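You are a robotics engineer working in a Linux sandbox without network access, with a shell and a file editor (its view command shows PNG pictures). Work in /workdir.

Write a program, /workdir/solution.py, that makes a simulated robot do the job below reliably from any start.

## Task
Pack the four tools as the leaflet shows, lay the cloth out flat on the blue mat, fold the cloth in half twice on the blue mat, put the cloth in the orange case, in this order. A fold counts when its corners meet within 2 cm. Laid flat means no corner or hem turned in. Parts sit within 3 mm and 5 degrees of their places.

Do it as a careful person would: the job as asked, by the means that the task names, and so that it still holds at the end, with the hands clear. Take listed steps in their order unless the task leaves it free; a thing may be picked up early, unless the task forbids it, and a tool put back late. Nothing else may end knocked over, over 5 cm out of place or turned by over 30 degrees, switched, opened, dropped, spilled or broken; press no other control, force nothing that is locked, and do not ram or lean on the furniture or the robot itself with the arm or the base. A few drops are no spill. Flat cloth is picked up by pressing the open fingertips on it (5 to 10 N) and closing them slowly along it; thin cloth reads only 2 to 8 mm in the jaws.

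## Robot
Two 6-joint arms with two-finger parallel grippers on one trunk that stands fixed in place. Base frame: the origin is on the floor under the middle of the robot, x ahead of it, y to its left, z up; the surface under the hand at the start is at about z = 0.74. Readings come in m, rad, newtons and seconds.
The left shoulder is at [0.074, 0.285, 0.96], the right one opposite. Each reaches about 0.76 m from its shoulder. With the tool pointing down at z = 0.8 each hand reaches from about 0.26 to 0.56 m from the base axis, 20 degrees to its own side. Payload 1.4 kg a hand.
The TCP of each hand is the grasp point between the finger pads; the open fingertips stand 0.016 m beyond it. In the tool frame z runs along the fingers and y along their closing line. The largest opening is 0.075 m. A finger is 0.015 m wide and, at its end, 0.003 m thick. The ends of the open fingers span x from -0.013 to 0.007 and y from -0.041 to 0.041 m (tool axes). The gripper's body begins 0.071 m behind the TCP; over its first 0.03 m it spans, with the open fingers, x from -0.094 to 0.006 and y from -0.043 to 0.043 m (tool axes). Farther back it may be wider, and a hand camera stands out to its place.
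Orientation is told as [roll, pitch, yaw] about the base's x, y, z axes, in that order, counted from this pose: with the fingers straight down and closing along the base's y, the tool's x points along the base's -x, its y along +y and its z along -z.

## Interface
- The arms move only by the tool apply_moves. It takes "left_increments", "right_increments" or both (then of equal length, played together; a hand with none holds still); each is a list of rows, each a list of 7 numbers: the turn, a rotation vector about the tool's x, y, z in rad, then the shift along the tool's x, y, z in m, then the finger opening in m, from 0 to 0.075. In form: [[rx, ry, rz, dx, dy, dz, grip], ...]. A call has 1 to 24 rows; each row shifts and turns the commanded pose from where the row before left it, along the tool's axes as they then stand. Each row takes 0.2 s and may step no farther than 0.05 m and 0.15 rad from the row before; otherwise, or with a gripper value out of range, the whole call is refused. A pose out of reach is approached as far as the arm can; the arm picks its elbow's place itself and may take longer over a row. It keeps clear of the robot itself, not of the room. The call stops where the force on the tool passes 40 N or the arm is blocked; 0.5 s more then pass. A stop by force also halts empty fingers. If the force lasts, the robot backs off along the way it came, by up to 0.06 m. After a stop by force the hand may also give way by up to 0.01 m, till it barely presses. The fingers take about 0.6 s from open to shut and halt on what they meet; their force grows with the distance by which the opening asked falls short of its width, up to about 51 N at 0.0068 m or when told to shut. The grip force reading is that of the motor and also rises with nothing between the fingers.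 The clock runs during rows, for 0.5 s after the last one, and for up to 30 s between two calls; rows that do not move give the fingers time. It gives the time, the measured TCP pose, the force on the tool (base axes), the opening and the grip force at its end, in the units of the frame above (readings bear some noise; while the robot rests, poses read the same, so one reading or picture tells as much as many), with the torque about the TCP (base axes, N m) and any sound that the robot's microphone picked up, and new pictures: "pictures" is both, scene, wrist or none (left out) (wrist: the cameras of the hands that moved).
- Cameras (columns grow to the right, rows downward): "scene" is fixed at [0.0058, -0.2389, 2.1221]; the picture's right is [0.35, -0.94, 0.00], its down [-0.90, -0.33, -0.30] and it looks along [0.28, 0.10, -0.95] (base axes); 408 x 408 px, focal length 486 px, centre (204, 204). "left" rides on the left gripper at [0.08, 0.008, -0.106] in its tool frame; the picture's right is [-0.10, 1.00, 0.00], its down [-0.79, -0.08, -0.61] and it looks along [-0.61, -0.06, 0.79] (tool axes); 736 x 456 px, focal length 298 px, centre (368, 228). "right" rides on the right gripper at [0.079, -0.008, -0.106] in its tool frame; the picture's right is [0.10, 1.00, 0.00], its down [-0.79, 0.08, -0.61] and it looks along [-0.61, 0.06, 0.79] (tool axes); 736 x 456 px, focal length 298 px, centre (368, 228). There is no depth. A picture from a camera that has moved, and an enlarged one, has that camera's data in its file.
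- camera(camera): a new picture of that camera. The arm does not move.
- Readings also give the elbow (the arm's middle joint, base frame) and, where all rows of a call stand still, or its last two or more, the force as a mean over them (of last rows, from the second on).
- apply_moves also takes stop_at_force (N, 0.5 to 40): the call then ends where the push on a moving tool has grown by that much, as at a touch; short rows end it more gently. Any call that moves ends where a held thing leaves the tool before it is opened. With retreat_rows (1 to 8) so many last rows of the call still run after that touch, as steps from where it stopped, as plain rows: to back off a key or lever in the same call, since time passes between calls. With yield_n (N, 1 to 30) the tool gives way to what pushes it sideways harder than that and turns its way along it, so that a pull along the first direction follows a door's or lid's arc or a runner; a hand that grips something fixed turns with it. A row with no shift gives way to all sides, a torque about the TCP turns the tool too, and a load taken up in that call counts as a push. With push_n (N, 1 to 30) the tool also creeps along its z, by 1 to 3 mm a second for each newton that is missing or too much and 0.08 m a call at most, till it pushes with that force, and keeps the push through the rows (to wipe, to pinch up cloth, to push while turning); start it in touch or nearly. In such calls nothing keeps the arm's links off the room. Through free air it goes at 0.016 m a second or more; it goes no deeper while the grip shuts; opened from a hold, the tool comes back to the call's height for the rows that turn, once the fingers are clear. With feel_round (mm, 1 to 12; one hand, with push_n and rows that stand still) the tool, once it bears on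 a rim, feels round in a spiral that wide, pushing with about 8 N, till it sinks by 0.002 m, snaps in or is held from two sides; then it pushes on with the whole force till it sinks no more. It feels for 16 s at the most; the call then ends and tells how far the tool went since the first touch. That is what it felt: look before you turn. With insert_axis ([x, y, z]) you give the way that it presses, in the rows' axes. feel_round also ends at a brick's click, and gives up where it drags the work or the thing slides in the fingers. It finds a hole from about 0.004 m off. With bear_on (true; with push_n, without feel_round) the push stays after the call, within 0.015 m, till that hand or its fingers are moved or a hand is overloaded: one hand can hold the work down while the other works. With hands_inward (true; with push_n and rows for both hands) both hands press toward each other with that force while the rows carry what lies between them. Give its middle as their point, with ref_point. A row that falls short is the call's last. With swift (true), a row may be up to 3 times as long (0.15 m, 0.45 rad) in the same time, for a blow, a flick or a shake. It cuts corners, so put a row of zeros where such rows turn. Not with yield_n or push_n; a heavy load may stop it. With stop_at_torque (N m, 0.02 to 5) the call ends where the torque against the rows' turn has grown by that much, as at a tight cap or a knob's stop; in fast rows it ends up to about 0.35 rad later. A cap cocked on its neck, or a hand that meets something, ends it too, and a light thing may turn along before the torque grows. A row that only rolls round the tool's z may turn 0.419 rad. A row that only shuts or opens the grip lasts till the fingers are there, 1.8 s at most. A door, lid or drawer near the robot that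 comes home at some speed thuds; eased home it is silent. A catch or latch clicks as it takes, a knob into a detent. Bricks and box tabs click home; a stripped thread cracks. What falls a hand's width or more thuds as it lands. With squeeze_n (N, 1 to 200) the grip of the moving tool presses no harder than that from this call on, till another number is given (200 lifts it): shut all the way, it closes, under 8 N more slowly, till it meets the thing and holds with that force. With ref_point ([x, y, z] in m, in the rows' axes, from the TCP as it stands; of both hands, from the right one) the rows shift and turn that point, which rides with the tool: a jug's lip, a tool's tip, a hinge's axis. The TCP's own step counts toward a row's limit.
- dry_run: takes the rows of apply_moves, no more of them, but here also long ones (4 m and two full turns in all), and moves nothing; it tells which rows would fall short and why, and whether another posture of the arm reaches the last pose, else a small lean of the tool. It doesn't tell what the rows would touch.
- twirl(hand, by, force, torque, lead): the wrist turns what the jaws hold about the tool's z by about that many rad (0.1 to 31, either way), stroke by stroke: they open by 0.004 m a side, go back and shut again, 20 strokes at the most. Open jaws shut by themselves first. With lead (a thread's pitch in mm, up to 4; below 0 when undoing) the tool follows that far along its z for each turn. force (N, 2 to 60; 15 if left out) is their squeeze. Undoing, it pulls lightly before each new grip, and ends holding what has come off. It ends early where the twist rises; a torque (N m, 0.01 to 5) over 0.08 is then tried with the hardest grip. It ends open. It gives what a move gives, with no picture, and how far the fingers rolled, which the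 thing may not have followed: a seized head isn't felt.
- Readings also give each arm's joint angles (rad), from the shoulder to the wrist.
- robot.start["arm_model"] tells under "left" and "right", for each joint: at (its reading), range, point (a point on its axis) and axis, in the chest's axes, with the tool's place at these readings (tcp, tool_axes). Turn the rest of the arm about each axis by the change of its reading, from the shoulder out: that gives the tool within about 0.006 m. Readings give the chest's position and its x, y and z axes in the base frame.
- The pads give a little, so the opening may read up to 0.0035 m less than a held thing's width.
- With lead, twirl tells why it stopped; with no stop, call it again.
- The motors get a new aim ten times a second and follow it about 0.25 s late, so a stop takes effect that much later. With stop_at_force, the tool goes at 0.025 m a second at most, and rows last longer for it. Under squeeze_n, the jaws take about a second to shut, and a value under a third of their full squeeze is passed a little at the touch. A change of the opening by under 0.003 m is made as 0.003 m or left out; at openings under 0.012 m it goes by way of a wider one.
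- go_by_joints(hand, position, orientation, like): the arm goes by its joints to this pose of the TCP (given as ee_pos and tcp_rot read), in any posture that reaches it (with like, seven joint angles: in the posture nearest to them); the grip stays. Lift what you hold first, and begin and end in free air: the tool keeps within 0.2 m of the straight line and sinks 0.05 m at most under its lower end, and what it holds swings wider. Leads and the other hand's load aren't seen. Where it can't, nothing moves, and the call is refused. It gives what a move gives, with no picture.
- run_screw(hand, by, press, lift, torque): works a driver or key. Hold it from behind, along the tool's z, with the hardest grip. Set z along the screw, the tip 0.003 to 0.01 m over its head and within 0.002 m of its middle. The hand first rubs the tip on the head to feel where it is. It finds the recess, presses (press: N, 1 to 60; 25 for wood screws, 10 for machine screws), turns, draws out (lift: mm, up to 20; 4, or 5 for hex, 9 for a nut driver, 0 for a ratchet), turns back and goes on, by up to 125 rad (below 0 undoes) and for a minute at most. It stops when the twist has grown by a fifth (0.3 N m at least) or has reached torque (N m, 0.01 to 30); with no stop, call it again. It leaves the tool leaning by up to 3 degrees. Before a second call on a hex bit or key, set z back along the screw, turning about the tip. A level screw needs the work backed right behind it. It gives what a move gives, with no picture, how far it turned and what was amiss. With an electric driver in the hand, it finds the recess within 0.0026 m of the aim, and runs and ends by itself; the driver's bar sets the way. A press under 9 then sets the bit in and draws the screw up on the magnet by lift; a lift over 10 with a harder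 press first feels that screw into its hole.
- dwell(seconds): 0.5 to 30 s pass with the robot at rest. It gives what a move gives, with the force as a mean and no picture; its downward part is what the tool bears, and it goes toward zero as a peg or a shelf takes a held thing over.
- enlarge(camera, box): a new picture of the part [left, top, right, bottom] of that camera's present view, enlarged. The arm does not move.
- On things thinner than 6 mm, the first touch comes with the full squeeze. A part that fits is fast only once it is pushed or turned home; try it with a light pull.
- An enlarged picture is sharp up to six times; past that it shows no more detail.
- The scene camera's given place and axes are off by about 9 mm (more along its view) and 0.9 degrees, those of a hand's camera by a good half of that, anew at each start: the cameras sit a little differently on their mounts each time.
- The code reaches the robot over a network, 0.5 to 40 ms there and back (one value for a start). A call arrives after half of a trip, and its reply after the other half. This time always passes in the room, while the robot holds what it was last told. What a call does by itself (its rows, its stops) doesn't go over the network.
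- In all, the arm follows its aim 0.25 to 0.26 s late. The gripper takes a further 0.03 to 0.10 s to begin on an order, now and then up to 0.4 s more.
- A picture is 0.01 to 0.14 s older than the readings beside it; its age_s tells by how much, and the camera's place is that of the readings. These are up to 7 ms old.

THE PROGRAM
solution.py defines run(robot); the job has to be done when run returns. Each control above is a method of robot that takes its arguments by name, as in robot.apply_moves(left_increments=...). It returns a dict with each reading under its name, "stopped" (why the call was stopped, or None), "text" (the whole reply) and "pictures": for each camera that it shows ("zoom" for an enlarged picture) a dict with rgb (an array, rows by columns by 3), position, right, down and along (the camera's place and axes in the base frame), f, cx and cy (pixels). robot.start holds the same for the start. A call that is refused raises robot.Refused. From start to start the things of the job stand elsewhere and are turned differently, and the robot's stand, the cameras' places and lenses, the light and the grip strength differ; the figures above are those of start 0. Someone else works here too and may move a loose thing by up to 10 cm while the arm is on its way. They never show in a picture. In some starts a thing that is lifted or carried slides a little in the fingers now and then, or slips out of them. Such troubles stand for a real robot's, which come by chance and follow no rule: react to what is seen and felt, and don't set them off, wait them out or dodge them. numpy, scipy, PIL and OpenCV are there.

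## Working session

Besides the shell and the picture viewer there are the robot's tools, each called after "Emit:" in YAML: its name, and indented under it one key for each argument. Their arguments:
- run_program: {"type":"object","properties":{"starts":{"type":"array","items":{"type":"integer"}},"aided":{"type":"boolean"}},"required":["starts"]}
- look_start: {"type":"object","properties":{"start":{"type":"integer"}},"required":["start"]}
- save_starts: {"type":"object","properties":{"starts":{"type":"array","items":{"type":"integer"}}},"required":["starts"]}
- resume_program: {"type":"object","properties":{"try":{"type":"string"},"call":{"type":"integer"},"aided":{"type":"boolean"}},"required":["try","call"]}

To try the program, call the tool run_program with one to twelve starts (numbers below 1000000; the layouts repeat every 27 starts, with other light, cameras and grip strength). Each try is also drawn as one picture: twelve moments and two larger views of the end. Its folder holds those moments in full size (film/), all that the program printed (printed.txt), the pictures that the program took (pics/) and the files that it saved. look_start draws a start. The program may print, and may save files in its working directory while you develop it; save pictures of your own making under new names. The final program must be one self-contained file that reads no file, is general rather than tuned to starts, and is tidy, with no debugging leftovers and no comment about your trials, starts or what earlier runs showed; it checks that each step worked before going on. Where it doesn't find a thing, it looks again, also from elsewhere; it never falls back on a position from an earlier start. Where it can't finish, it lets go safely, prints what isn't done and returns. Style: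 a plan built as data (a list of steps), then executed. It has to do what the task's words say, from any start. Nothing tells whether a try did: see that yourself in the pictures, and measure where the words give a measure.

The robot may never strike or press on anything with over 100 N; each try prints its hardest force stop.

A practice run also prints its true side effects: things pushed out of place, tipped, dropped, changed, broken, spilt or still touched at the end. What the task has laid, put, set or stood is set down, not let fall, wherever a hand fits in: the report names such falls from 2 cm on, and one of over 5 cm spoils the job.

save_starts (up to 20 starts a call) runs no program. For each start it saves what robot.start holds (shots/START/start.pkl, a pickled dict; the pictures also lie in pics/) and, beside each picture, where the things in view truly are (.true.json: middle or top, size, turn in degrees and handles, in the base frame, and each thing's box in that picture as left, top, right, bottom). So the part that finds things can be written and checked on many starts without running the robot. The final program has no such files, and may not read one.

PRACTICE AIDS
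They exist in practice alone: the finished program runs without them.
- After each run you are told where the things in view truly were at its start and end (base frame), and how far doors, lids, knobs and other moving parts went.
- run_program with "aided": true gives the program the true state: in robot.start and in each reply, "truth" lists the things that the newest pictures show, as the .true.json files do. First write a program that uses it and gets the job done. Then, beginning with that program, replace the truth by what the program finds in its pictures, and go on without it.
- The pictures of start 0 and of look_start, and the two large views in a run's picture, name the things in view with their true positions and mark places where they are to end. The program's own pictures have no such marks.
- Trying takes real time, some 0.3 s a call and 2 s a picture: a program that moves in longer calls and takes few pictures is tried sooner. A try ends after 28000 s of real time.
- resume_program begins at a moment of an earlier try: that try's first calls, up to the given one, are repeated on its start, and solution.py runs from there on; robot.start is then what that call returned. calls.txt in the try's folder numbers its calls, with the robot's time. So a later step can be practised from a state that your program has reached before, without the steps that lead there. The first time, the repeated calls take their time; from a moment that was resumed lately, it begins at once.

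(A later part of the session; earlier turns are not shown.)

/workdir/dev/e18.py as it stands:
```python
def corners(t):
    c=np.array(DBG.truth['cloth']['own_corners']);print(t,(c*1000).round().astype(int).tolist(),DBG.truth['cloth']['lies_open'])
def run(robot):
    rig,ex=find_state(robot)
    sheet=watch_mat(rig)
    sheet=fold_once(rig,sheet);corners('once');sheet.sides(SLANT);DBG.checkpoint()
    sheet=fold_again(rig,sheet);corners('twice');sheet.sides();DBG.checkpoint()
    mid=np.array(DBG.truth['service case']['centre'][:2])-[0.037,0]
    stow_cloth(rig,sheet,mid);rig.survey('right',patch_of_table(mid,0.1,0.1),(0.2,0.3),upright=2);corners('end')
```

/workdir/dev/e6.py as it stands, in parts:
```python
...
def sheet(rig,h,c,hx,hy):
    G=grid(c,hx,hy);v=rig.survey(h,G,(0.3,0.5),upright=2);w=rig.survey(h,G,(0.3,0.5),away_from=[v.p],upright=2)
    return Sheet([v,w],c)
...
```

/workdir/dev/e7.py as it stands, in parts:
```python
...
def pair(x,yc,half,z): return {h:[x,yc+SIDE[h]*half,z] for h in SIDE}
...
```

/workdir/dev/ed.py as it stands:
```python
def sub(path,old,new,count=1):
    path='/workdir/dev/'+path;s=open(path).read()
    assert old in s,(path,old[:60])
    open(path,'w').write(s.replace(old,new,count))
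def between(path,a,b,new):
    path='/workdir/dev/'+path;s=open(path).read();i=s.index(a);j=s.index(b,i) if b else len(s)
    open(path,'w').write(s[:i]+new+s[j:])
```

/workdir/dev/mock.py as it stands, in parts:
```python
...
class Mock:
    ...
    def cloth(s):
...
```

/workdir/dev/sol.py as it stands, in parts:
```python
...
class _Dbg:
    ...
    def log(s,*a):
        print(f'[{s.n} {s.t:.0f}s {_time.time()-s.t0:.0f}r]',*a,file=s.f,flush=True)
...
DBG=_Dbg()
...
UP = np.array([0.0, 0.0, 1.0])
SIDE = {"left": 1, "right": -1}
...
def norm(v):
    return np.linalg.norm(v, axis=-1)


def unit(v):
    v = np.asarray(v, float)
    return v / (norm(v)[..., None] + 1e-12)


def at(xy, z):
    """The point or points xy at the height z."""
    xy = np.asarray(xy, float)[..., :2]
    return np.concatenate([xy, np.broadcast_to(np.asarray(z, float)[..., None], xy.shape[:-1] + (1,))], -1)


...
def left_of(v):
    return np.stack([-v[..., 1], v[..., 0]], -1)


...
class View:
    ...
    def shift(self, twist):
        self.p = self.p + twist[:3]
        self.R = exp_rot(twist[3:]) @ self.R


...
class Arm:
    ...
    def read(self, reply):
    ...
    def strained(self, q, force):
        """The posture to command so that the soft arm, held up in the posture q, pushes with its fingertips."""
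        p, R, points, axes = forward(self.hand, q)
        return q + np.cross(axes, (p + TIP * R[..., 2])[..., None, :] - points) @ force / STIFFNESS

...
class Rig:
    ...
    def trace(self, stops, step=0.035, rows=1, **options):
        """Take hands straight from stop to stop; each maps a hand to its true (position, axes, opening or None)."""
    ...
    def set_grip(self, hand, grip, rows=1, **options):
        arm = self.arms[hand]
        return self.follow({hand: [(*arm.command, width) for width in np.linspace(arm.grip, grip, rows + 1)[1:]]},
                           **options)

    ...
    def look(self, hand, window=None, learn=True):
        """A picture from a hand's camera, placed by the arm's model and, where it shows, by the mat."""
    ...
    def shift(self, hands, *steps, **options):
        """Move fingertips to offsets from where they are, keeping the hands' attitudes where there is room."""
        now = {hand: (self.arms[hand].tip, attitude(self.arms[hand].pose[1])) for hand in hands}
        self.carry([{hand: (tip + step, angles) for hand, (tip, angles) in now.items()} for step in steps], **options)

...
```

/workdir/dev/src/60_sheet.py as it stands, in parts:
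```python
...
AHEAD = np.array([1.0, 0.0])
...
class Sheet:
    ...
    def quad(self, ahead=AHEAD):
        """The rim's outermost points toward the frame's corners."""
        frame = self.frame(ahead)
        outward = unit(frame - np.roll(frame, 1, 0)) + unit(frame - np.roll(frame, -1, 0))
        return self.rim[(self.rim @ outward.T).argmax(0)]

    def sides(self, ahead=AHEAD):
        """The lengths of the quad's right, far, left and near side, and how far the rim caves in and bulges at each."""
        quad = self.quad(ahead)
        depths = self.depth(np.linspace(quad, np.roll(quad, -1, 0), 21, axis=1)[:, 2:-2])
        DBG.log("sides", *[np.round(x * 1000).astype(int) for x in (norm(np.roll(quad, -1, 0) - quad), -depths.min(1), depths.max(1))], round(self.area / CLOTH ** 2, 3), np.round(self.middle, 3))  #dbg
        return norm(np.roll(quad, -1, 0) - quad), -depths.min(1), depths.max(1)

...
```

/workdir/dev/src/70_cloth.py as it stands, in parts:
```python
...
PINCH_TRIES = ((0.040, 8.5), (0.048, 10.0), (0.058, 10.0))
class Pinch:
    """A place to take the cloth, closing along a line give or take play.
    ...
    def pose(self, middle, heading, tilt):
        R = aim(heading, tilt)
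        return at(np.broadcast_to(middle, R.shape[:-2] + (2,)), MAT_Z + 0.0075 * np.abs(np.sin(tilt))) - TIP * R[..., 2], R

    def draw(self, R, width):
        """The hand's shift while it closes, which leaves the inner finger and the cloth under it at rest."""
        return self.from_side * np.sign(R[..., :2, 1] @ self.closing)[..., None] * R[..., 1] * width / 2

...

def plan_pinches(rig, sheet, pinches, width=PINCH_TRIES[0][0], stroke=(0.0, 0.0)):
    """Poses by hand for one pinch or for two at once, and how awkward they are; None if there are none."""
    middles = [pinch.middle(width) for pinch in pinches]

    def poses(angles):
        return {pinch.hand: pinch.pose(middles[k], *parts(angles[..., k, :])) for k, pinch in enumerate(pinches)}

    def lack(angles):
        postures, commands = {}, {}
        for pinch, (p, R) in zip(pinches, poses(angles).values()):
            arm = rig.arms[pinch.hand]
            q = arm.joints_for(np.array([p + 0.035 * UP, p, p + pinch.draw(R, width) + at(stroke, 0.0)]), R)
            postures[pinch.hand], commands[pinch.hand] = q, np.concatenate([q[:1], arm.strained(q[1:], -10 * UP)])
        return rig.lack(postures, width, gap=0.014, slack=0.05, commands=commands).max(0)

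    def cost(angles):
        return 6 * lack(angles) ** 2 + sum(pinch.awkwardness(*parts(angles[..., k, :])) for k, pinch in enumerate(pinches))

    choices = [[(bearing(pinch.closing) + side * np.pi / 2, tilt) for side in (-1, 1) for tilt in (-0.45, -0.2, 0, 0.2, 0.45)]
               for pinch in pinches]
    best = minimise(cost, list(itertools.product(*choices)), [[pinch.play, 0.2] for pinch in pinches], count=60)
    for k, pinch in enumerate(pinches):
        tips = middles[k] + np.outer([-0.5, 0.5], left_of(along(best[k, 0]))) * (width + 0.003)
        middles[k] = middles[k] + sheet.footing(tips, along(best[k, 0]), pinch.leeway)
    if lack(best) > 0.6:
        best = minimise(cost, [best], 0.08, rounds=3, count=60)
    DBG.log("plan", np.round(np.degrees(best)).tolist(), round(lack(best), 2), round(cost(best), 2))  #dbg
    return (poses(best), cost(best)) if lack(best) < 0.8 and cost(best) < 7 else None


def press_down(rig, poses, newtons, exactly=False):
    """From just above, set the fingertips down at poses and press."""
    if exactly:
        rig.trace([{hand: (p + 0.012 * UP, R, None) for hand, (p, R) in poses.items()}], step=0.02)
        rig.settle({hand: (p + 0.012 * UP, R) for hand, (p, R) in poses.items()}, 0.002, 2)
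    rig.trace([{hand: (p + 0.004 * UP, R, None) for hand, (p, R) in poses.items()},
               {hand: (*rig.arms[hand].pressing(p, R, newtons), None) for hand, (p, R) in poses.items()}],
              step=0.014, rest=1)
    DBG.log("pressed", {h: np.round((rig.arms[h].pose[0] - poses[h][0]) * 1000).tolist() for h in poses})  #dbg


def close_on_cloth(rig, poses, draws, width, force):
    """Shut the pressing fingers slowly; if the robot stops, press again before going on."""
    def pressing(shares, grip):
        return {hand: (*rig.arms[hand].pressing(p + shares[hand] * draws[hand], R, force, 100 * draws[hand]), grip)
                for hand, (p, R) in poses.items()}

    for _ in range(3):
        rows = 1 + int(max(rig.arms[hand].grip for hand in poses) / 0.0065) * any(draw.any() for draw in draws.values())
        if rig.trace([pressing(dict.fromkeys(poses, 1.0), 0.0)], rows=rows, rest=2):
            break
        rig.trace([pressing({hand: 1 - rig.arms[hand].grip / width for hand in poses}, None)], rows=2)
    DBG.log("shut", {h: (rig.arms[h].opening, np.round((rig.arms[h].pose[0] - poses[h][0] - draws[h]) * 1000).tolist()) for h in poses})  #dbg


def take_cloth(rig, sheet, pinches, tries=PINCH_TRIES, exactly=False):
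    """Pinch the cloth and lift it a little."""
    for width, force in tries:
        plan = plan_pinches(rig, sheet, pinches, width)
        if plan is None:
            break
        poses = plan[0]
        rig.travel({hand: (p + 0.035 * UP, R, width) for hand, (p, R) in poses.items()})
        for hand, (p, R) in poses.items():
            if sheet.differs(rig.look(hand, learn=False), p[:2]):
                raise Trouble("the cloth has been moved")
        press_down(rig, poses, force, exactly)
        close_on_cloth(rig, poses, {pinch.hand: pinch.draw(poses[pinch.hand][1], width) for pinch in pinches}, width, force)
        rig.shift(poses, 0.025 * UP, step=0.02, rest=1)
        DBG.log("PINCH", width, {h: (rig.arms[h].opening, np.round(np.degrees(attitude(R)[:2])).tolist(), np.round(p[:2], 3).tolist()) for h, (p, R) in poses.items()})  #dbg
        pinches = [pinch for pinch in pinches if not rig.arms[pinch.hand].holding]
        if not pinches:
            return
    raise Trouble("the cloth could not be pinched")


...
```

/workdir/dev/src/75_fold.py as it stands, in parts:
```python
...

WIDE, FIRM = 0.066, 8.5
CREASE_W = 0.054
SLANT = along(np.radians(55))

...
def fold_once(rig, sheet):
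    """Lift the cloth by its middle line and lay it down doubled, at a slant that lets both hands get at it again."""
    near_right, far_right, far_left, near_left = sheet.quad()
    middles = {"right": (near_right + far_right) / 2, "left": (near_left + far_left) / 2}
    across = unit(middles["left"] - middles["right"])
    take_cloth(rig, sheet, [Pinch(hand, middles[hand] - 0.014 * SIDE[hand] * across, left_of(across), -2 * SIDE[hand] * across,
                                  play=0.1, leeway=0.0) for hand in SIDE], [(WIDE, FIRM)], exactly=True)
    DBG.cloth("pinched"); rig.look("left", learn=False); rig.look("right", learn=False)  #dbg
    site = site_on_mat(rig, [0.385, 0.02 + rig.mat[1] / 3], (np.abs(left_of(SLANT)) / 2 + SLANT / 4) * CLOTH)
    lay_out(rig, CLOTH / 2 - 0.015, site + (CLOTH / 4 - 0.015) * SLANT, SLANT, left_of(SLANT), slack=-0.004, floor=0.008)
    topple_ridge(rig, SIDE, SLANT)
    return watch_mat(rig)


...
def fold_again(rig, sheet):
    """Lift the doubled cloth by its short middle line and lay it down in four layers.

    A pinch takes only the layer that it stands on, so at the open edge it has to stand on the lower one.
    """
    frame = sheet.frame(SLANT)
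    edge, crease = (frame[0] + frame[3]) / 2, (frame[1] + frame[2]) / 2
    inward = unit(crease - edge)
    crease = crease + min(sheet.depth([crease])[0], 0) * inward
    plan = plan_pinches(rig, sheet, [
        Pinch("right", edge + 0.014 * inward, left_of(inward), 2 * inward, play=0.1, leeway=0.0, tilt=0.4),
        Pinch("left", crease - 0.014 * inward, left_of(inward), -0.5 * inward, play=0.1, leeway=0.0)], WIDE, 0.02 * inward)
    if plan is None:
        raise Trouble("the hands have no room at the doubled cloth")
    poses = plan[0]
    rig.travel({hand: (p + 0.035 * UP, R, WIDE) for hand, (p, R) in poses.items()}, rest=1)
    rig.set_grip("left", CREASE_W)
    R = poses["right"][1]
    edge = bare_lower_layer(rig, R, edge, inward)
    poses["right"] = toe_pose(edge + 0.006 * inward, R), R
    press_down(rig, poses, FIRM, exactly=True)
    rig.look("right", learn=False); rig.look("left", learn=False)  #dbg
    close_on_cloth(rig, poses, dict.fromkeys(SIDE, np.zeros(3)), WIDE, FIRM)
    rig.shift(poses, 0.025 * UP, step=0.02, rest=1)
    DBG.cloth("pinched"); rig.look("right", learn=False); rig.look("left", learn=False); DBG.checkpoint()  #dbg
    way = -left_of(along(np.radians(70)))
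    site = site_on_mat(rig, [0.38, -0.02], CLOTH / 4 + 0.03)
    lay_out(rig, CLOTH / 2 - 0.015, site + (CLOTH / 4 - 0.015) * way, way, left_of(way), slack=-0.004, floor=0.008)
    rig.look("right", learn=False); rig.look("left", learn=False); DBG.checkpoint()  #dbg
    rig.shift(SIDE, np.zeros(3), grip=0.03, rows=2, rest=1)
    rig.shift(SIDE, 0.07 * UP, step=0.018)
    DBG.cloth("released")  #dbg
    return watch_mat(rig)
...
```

View /workdir/dev/m1.png

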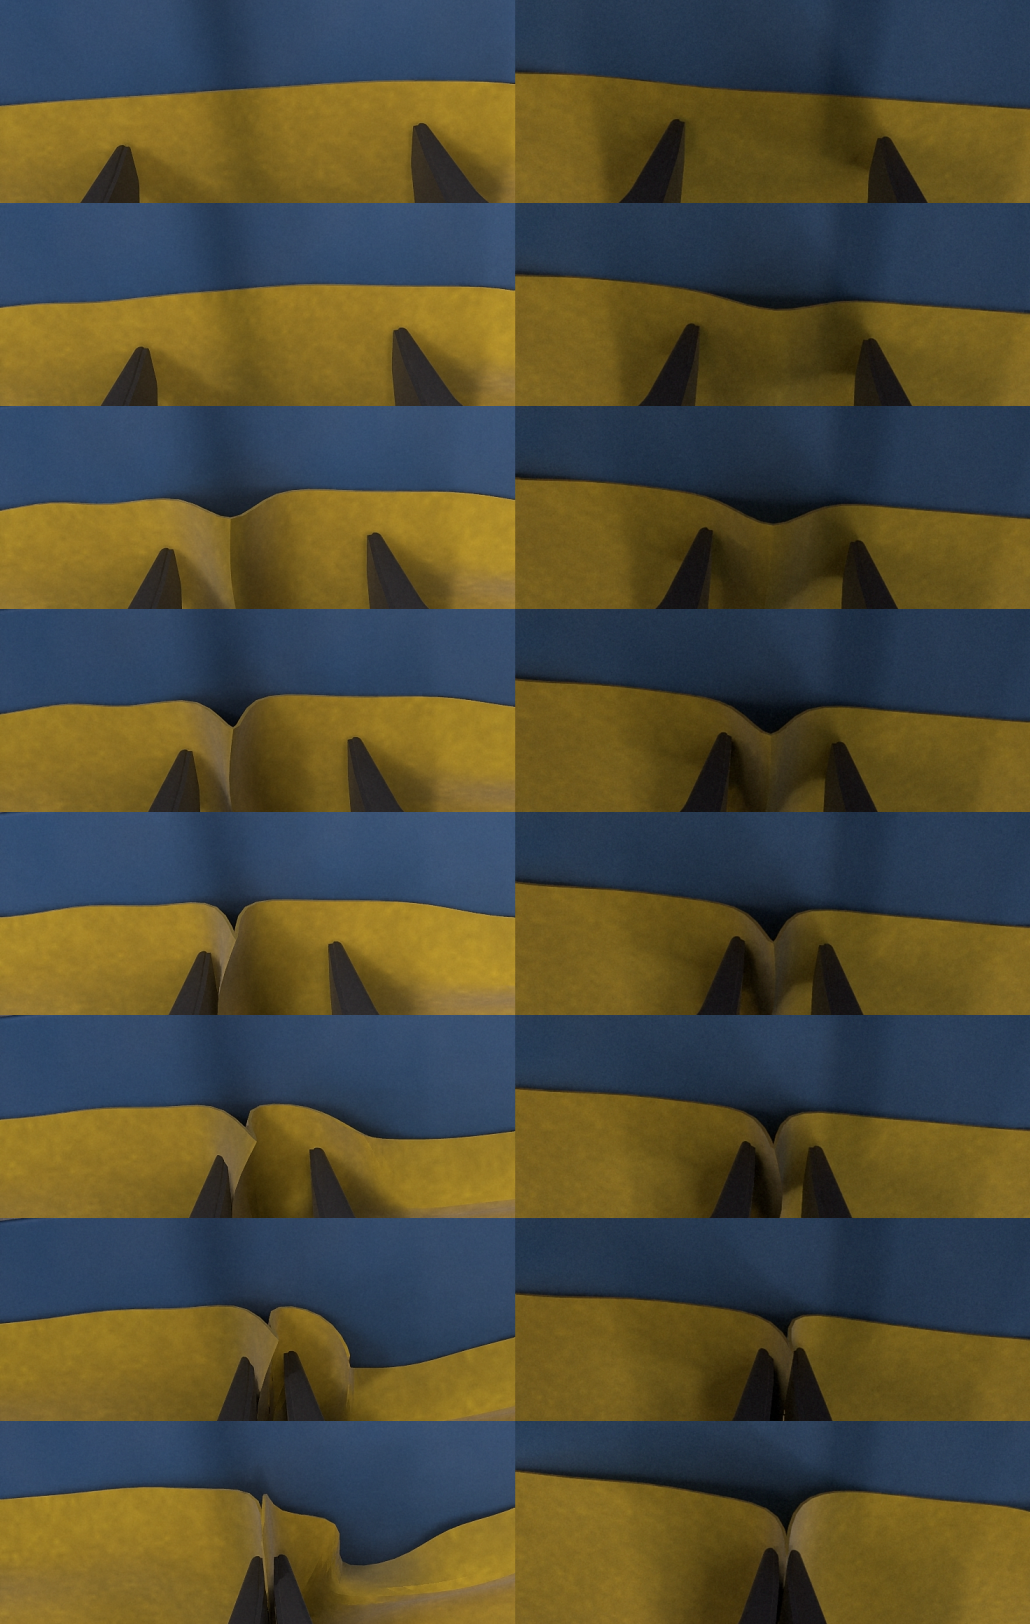

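```bash
cd /workdir/dev; python - <<'E'
from ed import *
sub('src/60_sheet.py','''    def sides(self, ahead=AHEAD):''','''    def square(self, ahead=AHEAD):
        """Where the lines meet that run along the middle parts of the four sides; curled corners do not shift them."""
        frame, lines = self.frame(ahead), []
        for start, end in zip(frame, np.roll(frame, -1, 0)):
            way = unit(end - start)
            run, depth = (self.rim - start) @ way, (self.rim - start) @ left_of(way)
            near = (np.abs(run / norm(end - start) - 0.5) < 0.36) & (depth < 0.04)
            run, depth, weights = run[near], depth[near], None
            for _ in range(3):
                slope, offset = np.polyfit(run, depth, 1, w=weights)
                weights = 1 / (1 + np.maximum(depth - slope * run - offset, 0) / 0.002)
            normal = left_of(way + slope * left_of(way))
            lines.append(np.r_[normal, normal @ (start + offset * left_of(way))])
        return np.array([np.linalg.solve(pair[:, :2], pair[:, 2]) for pair in np.stack([np.roll(lines, 1, 0), lines], 1)])

    def side_middle(self, ahead, side):
        """The rim's point halfway along the right, far, left or near side (0 to 3), and the way inward from it."""
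        start, end = np.roll(self.square(ahead), -side, 0)[:2]
        middle, inward = (start + end) / 2, left_of(unit(end - start))
        return middle - self.depth([middle + 0.01 * inward])[0] * inward + 0.01 * inward, inward

    def sides(self, ahead=AHEAD):''')
sub('src/70_cloth.py','width=PINCH_TRIES[0][0], stroke=(0.0, 0.0)):','width=PINCH_TRIES[0][0], stroke=(0.0, 0.0), force=10.0):')
sub('src/70_cloth.py','arm.strained(q[1:], -10 * UP)','arm.strained(q[1:], -force * UP)')
sub('src/70_cloth.py','plan = plan_pinches(rig, sheet, pinches, width)\n        if plan is None:\n            break','plan = plan_pinches(rig, sheet, pinches, width, force=force)\n        if plan is None:\n            break')
between('src/70_cloth.py','def press_down','def close_on_cloth','''def press_down(rig, poses, newtons, exactly=False):
    """From just above, set the fingertips down at poses and press; exactly, by a trial touch that shows how far they miss."""
    def touch(force):
        rig.trace([{hand: (p - misses[hand] + height * UP, R, None) for hand, (p, R) in poses.items()} for height in (0.014, 0.004)]
                  + [{hand: (*rig.arms[hand].pressing(p - misses[hand], R, push), None) for hand, (p, R) in poses.items()}
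                     for push in sorted({min(force, 4.0), force})], step=0.02, rest=1)
        DBG.log("pressed", force, {h: np.round((rig.arms[h].pose[0] - poses[h][0]) * 1000).tolist() for h in poses})  #dbg

    misses = dict.fromkeys(poses, np.zeros(3))
    for _ in range(2 * exactly):
        touch(3.0)
        errors = {hand: at(rig.arms[hand].pose[0] - p, 0.0) for hand, (p, R) in poses.items()}
        if max(map(norm, errors.values())) < 0.002:
            rig.trace([{hand: (*rig.arms[hand].pressing(p - misses[hand], R, newtons), None) for hand, (p, R) in poses.items()}],
                      step=0.02, rest=1)
            DBG.log("pressed", newtons, {h: np.round((rig.arms[h].pose[0] - poses[h][0]) * 1000).tolist() for h in poses})  #dbg
            return
        misses = {hand: misses[hand] + np.clip(errors[hand], -0.01, 0.01) for hand in poses}
    touch(newtons)


''')
between('src/70_cloth.py','def close_on_cloth','def take_cloth','''def close_on_cloth(rig, poses, draws, width, force):
    """Shut the pressing fingers; if the robot stops, press again before going on."""
    def pressing(shares, grip):
        return {hand: (*rig.arms[hand].pressing(p + shares[hand] * draws[hand], R, force, 100 * draws[hand]), grip)
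                for hand, (p, R) in poses.items()}

    poses = {hand: (at(rig.arms[hand].pose[0], p[2]), R) for hand, (p, R) in poses.items()}
    for _ in range(3):
        rows = 1 + int(max(rig.arms[hand].grip for hand in poses) / 0.0065) * any(draw.any() for draw in draws.values())
        if rig.trace([pressing(dict.fromkeys(poses, 1.0), 0.0)], rows=rows, rest=2):
            break
        rig.trace([pressing({hand: 1 - rig.arms[hand].grip / width for hand in poses}, None)], rows=2)
    DBG.log("shut", {h: (rig.arms[h].opening, np.round((rig.arms[h].pose[0] - poses[h][0] - draws[h]) * 1000).tolist()) for h in poses})  #dbg


''')
s=open('src/75_fold.py').read()
s=s.replace('WIDE, FIRM = 0.066, 8.5\nCREASE_W = 0.054\n','WIDE, FIRM = 0.044, 18.0\n').replace('    rig.set_grip("left", CREASE_W)\n','')
open('src/75_fold.py','w').write(s)
between('src/75_fold.py','    near_right, far_right, far_left, near_left = sheet.quad()','    DBG.cloth("pinched"); rig.look("left"','''    sides = {"right": sheet.side_middle(AHEAD, 0), "left": sheet.side_middle(AHEAD, 2)}
    take_cloth(rig, sheet, [Pinch(hand, spot + 0.014 * inward, left_of(inward), 2 * inward, play=0.1, leeway=0.0)
                            for hand, (spot, inward) in sides.items()], [(WIDE, FIRM)], exactly=True)
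''')
between('src/75_fold.py','    frame = sheet.frame(SLANT)\n    edge','    if plan is None','''    (edge, inward), (crease, back) = sheet.side_middle(SLANT, 3), sheet.side_middle(SLANT, 1)
    plan = plan_pinches(rig, sheet, [
        Pinch("right", edge + 0.014 * inward, left_of(inward), 2 * inward, play=0.1, leeway=0.0, tilt=0.4),
        Pinch("left", crease + 0.012 * back, left_of(back), 0.5 * back, play=0.1, leeway=0.0)], WIDE, 0.02 * inward, FIRM)
''')
sub('src/75_fold.py','''    rig.look("right", learn=False); rig.look("left", learn=False)  #dbg
    close_on''','''    [rig.look(h, window=(248,125,488,274)) for h in SIDE]  #dbg
    close_on''')
sub('src/75_fold.py','''FIRM)
    rig.shift(poses''','''FIRM)
    [rig.look(h, window=(248,125,488,274)) for h in SIDE]  #dbg
    rig.shift(poses''')
s=open('e18.py').read();open('e18.py','w').write(s[:s.index('    mid=')])
E
python build.py x0.py e18.py && python mock.py 026_start11:110 026_start25:125; cat /tmp/mock/dbg.txt | cut -c1-200 | grep "press\|plan\|shut"
```

```text
r/runs/026_start11/state0110.pkl
once [[487, -68, 744], [575, 58, 744], [323, 234, 744], [234, 108, 744]] 0.97
twice [[278, -18, 744], [422, -72, 744], [475, 73, 744], [331, 126, 744]] 0.97
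026_start11:110 sim 267 cpu 7
r/runs/026_start25/state0125.pkl
once [[467, -139, 744], [556, -14, 744], [304, 164, 744], [215, 38, 744]] 0.97
twice [[278, -65, 744], [422, -118, 744], [475, 27, 744], [331, 80, 744]] 0.97
026_start25:125 sim 289 cpu 7
[130 231s 1r] plan [[87.0, 0.0], [-93.0, 0.0]] 0.0 0.0
[134 237s 1r] pressed 3.0 {'right': [-1.0, -2.0, -0.0], 'left': [-2.0, 1.0, -0.0]}
[135 239s 1r] pressed 18.0 {'right': [-17.0, -8.0, 0.0], 'left': [-17.0, 12.0, 1.0]}
[136 240s 1r] shut {'right': (0.002, [-16.0, -3.0, 0.0]), 'left': (0.002, [-16.0, 8.0, 1.0])}
[149 258s 4r] plan [[56.0, 32.0], [-125.0, 20.0]] 0.0 0.15
[152 264s 4r] pressed 5.0 {'right': [-4.0, -5.0, -4.0]}
[156 269s 4r] pressed 3.0 {'right': [-5.0, -4.0, -4.0], 'left': [-3.0, 2.0, -3.0]}
[157 270s 4r] pressed 3.0 {'right': [0.0, 0.0, -4.0], 'left': [-0.0, -0.0, -3.0]}
[158 272s 4r] pressed 18.0 {'right': [-11.0, -6.0, 4.0], 'left': [-19.0, 15.0, -2.0]}
[161 273s 4r] shut {'right': (0.002, [-13.0, -9.0, 4.0]), 'left': (0.002, [-21.0, 16.0, -2.0])}
```

```bash
cd /workdir/dev; ls; ls src; wc -l src/*.py; cat e18.py; cat x0.py
```

```text
an1.py
an2.py
an3.py
build.py
e1.py
e10.py
e11.py
e12.py
e13.py
e14.py
e15.py
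e16.py
e17.py
e18.py
e19.py
e2.py
e20.py
e21.py
e3.py
e3b.py
e4.py
e4b.py
e5.py
e6.py
e7.py
e8.py
e9.py
ed.py
kin0.py
lib0.py
lib1.py
m1.png
m2.png
mock.py
mont.py
poses.pkl
q.py
q1.py
q10.py
q11.py
q2.py
q3.py
q4.py
q5.py
q6.py
q7.py
q8.py
q9.py
sol.py
src
src_025
src_old
t1.py
t2.py
t3.py
t4.py
tools.py
views.py
x0.py
05_dbg.py
10_geometry.py
15_shapes.py
20_vision.py
30_arm.py
40_rig.py
60_sheet.py
70_cloth.py
75_fold.py
   66 src/05_dbg.py
  188 src/10_geometry.py
   85 src/15_shapes.py
  205 src/20_vision.py
  129 src/30_arm.py
  314 src/40_rig.py
  142 src/60_sheet.py
  436 src/70_cloth.py
  118 src/75_fold.py
 1683 total
def corners(t):
    c=np.array(DBG.truth['cloth']['own_corners']);print(t,(c*1000).round().astype(int).tolist(),DBG.truth['cloth']['lies_open'])
def run(robot):
    rig,ex=find_state(robot)
    sheet=watch_mat(rig)
    sheet=fold_once(rig,sheet);corners('once');sheet.sides(SLANT);DBG.checkpoint()
    sheet=fold_again(rig,sheet);corners('twice');sheet.sides();DBG.checkpoint()
import glob as _glob
def cached(rig,robot):
    for f in sorted(_glob.glob('/workdir/runs/*/calib*.pkl'))[::-1]+_glob.glob('/workdir/runs/011_start*/state0028.pkl'):
        st=_thaw(_pickle.load(open(f,'rb')))
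        if np.allclose(st['scene']['position'],robot.start['pictures']['scene']['position']):
            for h,a in rig.arms.items():
                for k in('model','spread','sightings'): setattr(a,k,st['arms'][h][k])
            rig.mat=st['rig']['mat'];DBG.truth.update({**st['truth'],**DBG.truth});return True
def find_state(robot):
    best=None
    for f in sorted(_glob.glob('/workdir/runs/*/state*.pkl'))[::-1][:600]:
        st=_pickle.load(open(f,'rb'))
        d=sum(norm(st['arms'][h]['reading'][0]-robot.start[h+'_ee_pos']) for h in SIDE)+abs(st.get('t',robot.start['time_s'])-robot.start['time_s'])*0.002
        if d<0.003 and (best is None or d<best[0]): best=d,f
    print(best[1][-32:]);return DBG.resume(robot,best[1])
def resync(rig):
    for h,a in rig.arms.items():
        p,R=a.reading;r=rig.robot.go_by_joints(hand=h,position=[float(x) for x in p],orientation=[float(x) for x in Rotation.from_matrix(R@DOWN).as_euler('xyz')]);a.command=(p,R);a.read(r)
def blocks(rig):
    rig.blocks.pop('case',None);T=DBG.truth;l=T['case leaflet'];rig.blocks['leaflet']=Block([*l['centre'][:2],np.radians(l['yaw']+90)],(0.0965,0.21),1.005,lean=0.4)
    c=np.array(T['service case']['centre'][:2])
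    for k,(d,h) in enumerate((((0,.104),(.143,.002)),((0,-.104),(.143,.002)),((-.141,0),(.002,.106)),((.104,0),(.039,.106)))): rig.blocks['case%d'%k]=Block([*(c+d),0],h,0.776)
    rig.blocks['packed']=Block([c[0]+0.102,c[1],0],(0.026,0.095),0.85)
    rig.blocks['tray']=Block([rig.mat[0]+0.02,rig.mat[1]+0.585,0],(0.085,0.065),0.77)
    rig.blocks.pop('tools',None)
    for n,r,t in(('screen spray',0.018,0.847),('module puller',0.03,0.805),('dusting brush',0.021,0.83),('pocket torch',0.014,0.825)):
        if n in T: rig.blocks[n]=Block([*T[n]['centre'][:2],0],(0,0),t,radius=r)
VIEWS=[[0.41, 0.04, 0.9, 0.27, 0.5, -0.08],[0.35, 0.15, 0.9, 1.16, 0.52, 0.67],[0.36, 0.34, 0.89, -0.09, -0.21, 0.6],[0.3, 0.19, 0.95, 1.44, -0.1, 0.42],[0.5, 0.26, 0.95, 0.73, 0.24, 0.95],[0.39, 0.3, 0.9, 1.43, 0.63, -0.62]]
def park0(rig,h): rig.park(h)
def calibrate0(rig,robot,hands=('right','left')):
    rig.mat=m=find_mat([View(robot.start['pictures'][c]) for c in('scene','left','right')])
    if DBG.truth: rig.mat=m=np.r_[DBG.truth['blue mat']['top'][:2],0]
    for h in SIDE: rig.look(h)
    park0(rig,'left')
    for h in hands:
        s=SIDE[h]
        for c in VIEWS:
            rig.travel({h:([c[0]+0.5*(m[0]-0.41),m[1]*0.8+s*c[1],c[2]],aim(-s*c[3],c[4],0,-s*c[5]),None)},rest=1)
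            rig.look(h)
        if h!=hands[-1]: park0(rig,h)
    DBG.dump('calib',dict(arms={h:vars(a) for h,a in rig.arms.items()},rig=dict(mat=rig.mat),truth=DBG.truth,scene=dict(position=DBG.scene['position'])))
```

Emit:
resume_program:
  try: "026_start11"
  call: 110
  aided: true

```text
start 11: the program ran to its end; ended at 282 s after 54 calls; force stops 0; side effects: none; picture: runs/037_start11/film.png
truly, at the start (base frame, m): screen spray middle [0.571, -0.297, 0.793], turned -78.0 degrees; module puller middle [0.688, -0.241, 0.772], turned -71.0 degrees; dusting brush middle [0.489, -0.422, 0.785], turned 62.0 degrees; pocket torch middle [0.608, -0.353, 0.782], turned -149.0 degrees; cloth middle [0.45, 0.437, 0.76], its own corners [[0.341, 0.499, 0.745], [0.382, 0.421, 0.741], [0.483, 0.364, 0.741], [0.459, 0.512, 0.741]], 25% lying open; blue mat top [0.41, 0.11, 0.742], turned -90.0 degrees; orange case top [0.338, -0.225, 0.744], turned -90.0 degrees; service case middle [0.375, -0.225, 0.758], turned -90.0 degrees; brush holder middle [0.57, -0.195, 0.749], turned -90.0 degrees
truly, at the end (base frame, m): screen spray middle [0.571, -0.297, 0.793], turned -78.0 degrees; module puller middle [0.688, -0.241, 0.772], turned -71.0 degrees; dusting brush middle [0.489, -0.422, 0.785], turned 62.0 degrees; pocket torch middle [0.608, -0.353, 0.782], turned -149.0 degrees; cloth middle [0.373, 0.068, 0.751], its own corners [[0.294, 0.111, 0.759], [0.293, 0.005, 0.754], [0.279, -0.013, 0.743], [0.345, 0.097, 0.744]], 31% lying open; blue mat top [0.41, 0.11, 0.742], turned -90.0 degrees; orange case top [0.338, -0.225, 0.744], turned -90.0 degrees; service case middle [0.375, -0.225, 0.758], turned -90.0 degrees; brush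 holder middle [0.57, -0.195, 0.749], turned -90.0 degrees
r/runs/026_start11/state0110.pkl
once [[228, 93, 748], [229, 97, 757], [479, -84, 753], [482, -83, 743]] 0.52
twice [[294, 111, 759], [293, 5, 754], [279, -13, 743], [345, 97, 744]] 0.31
```

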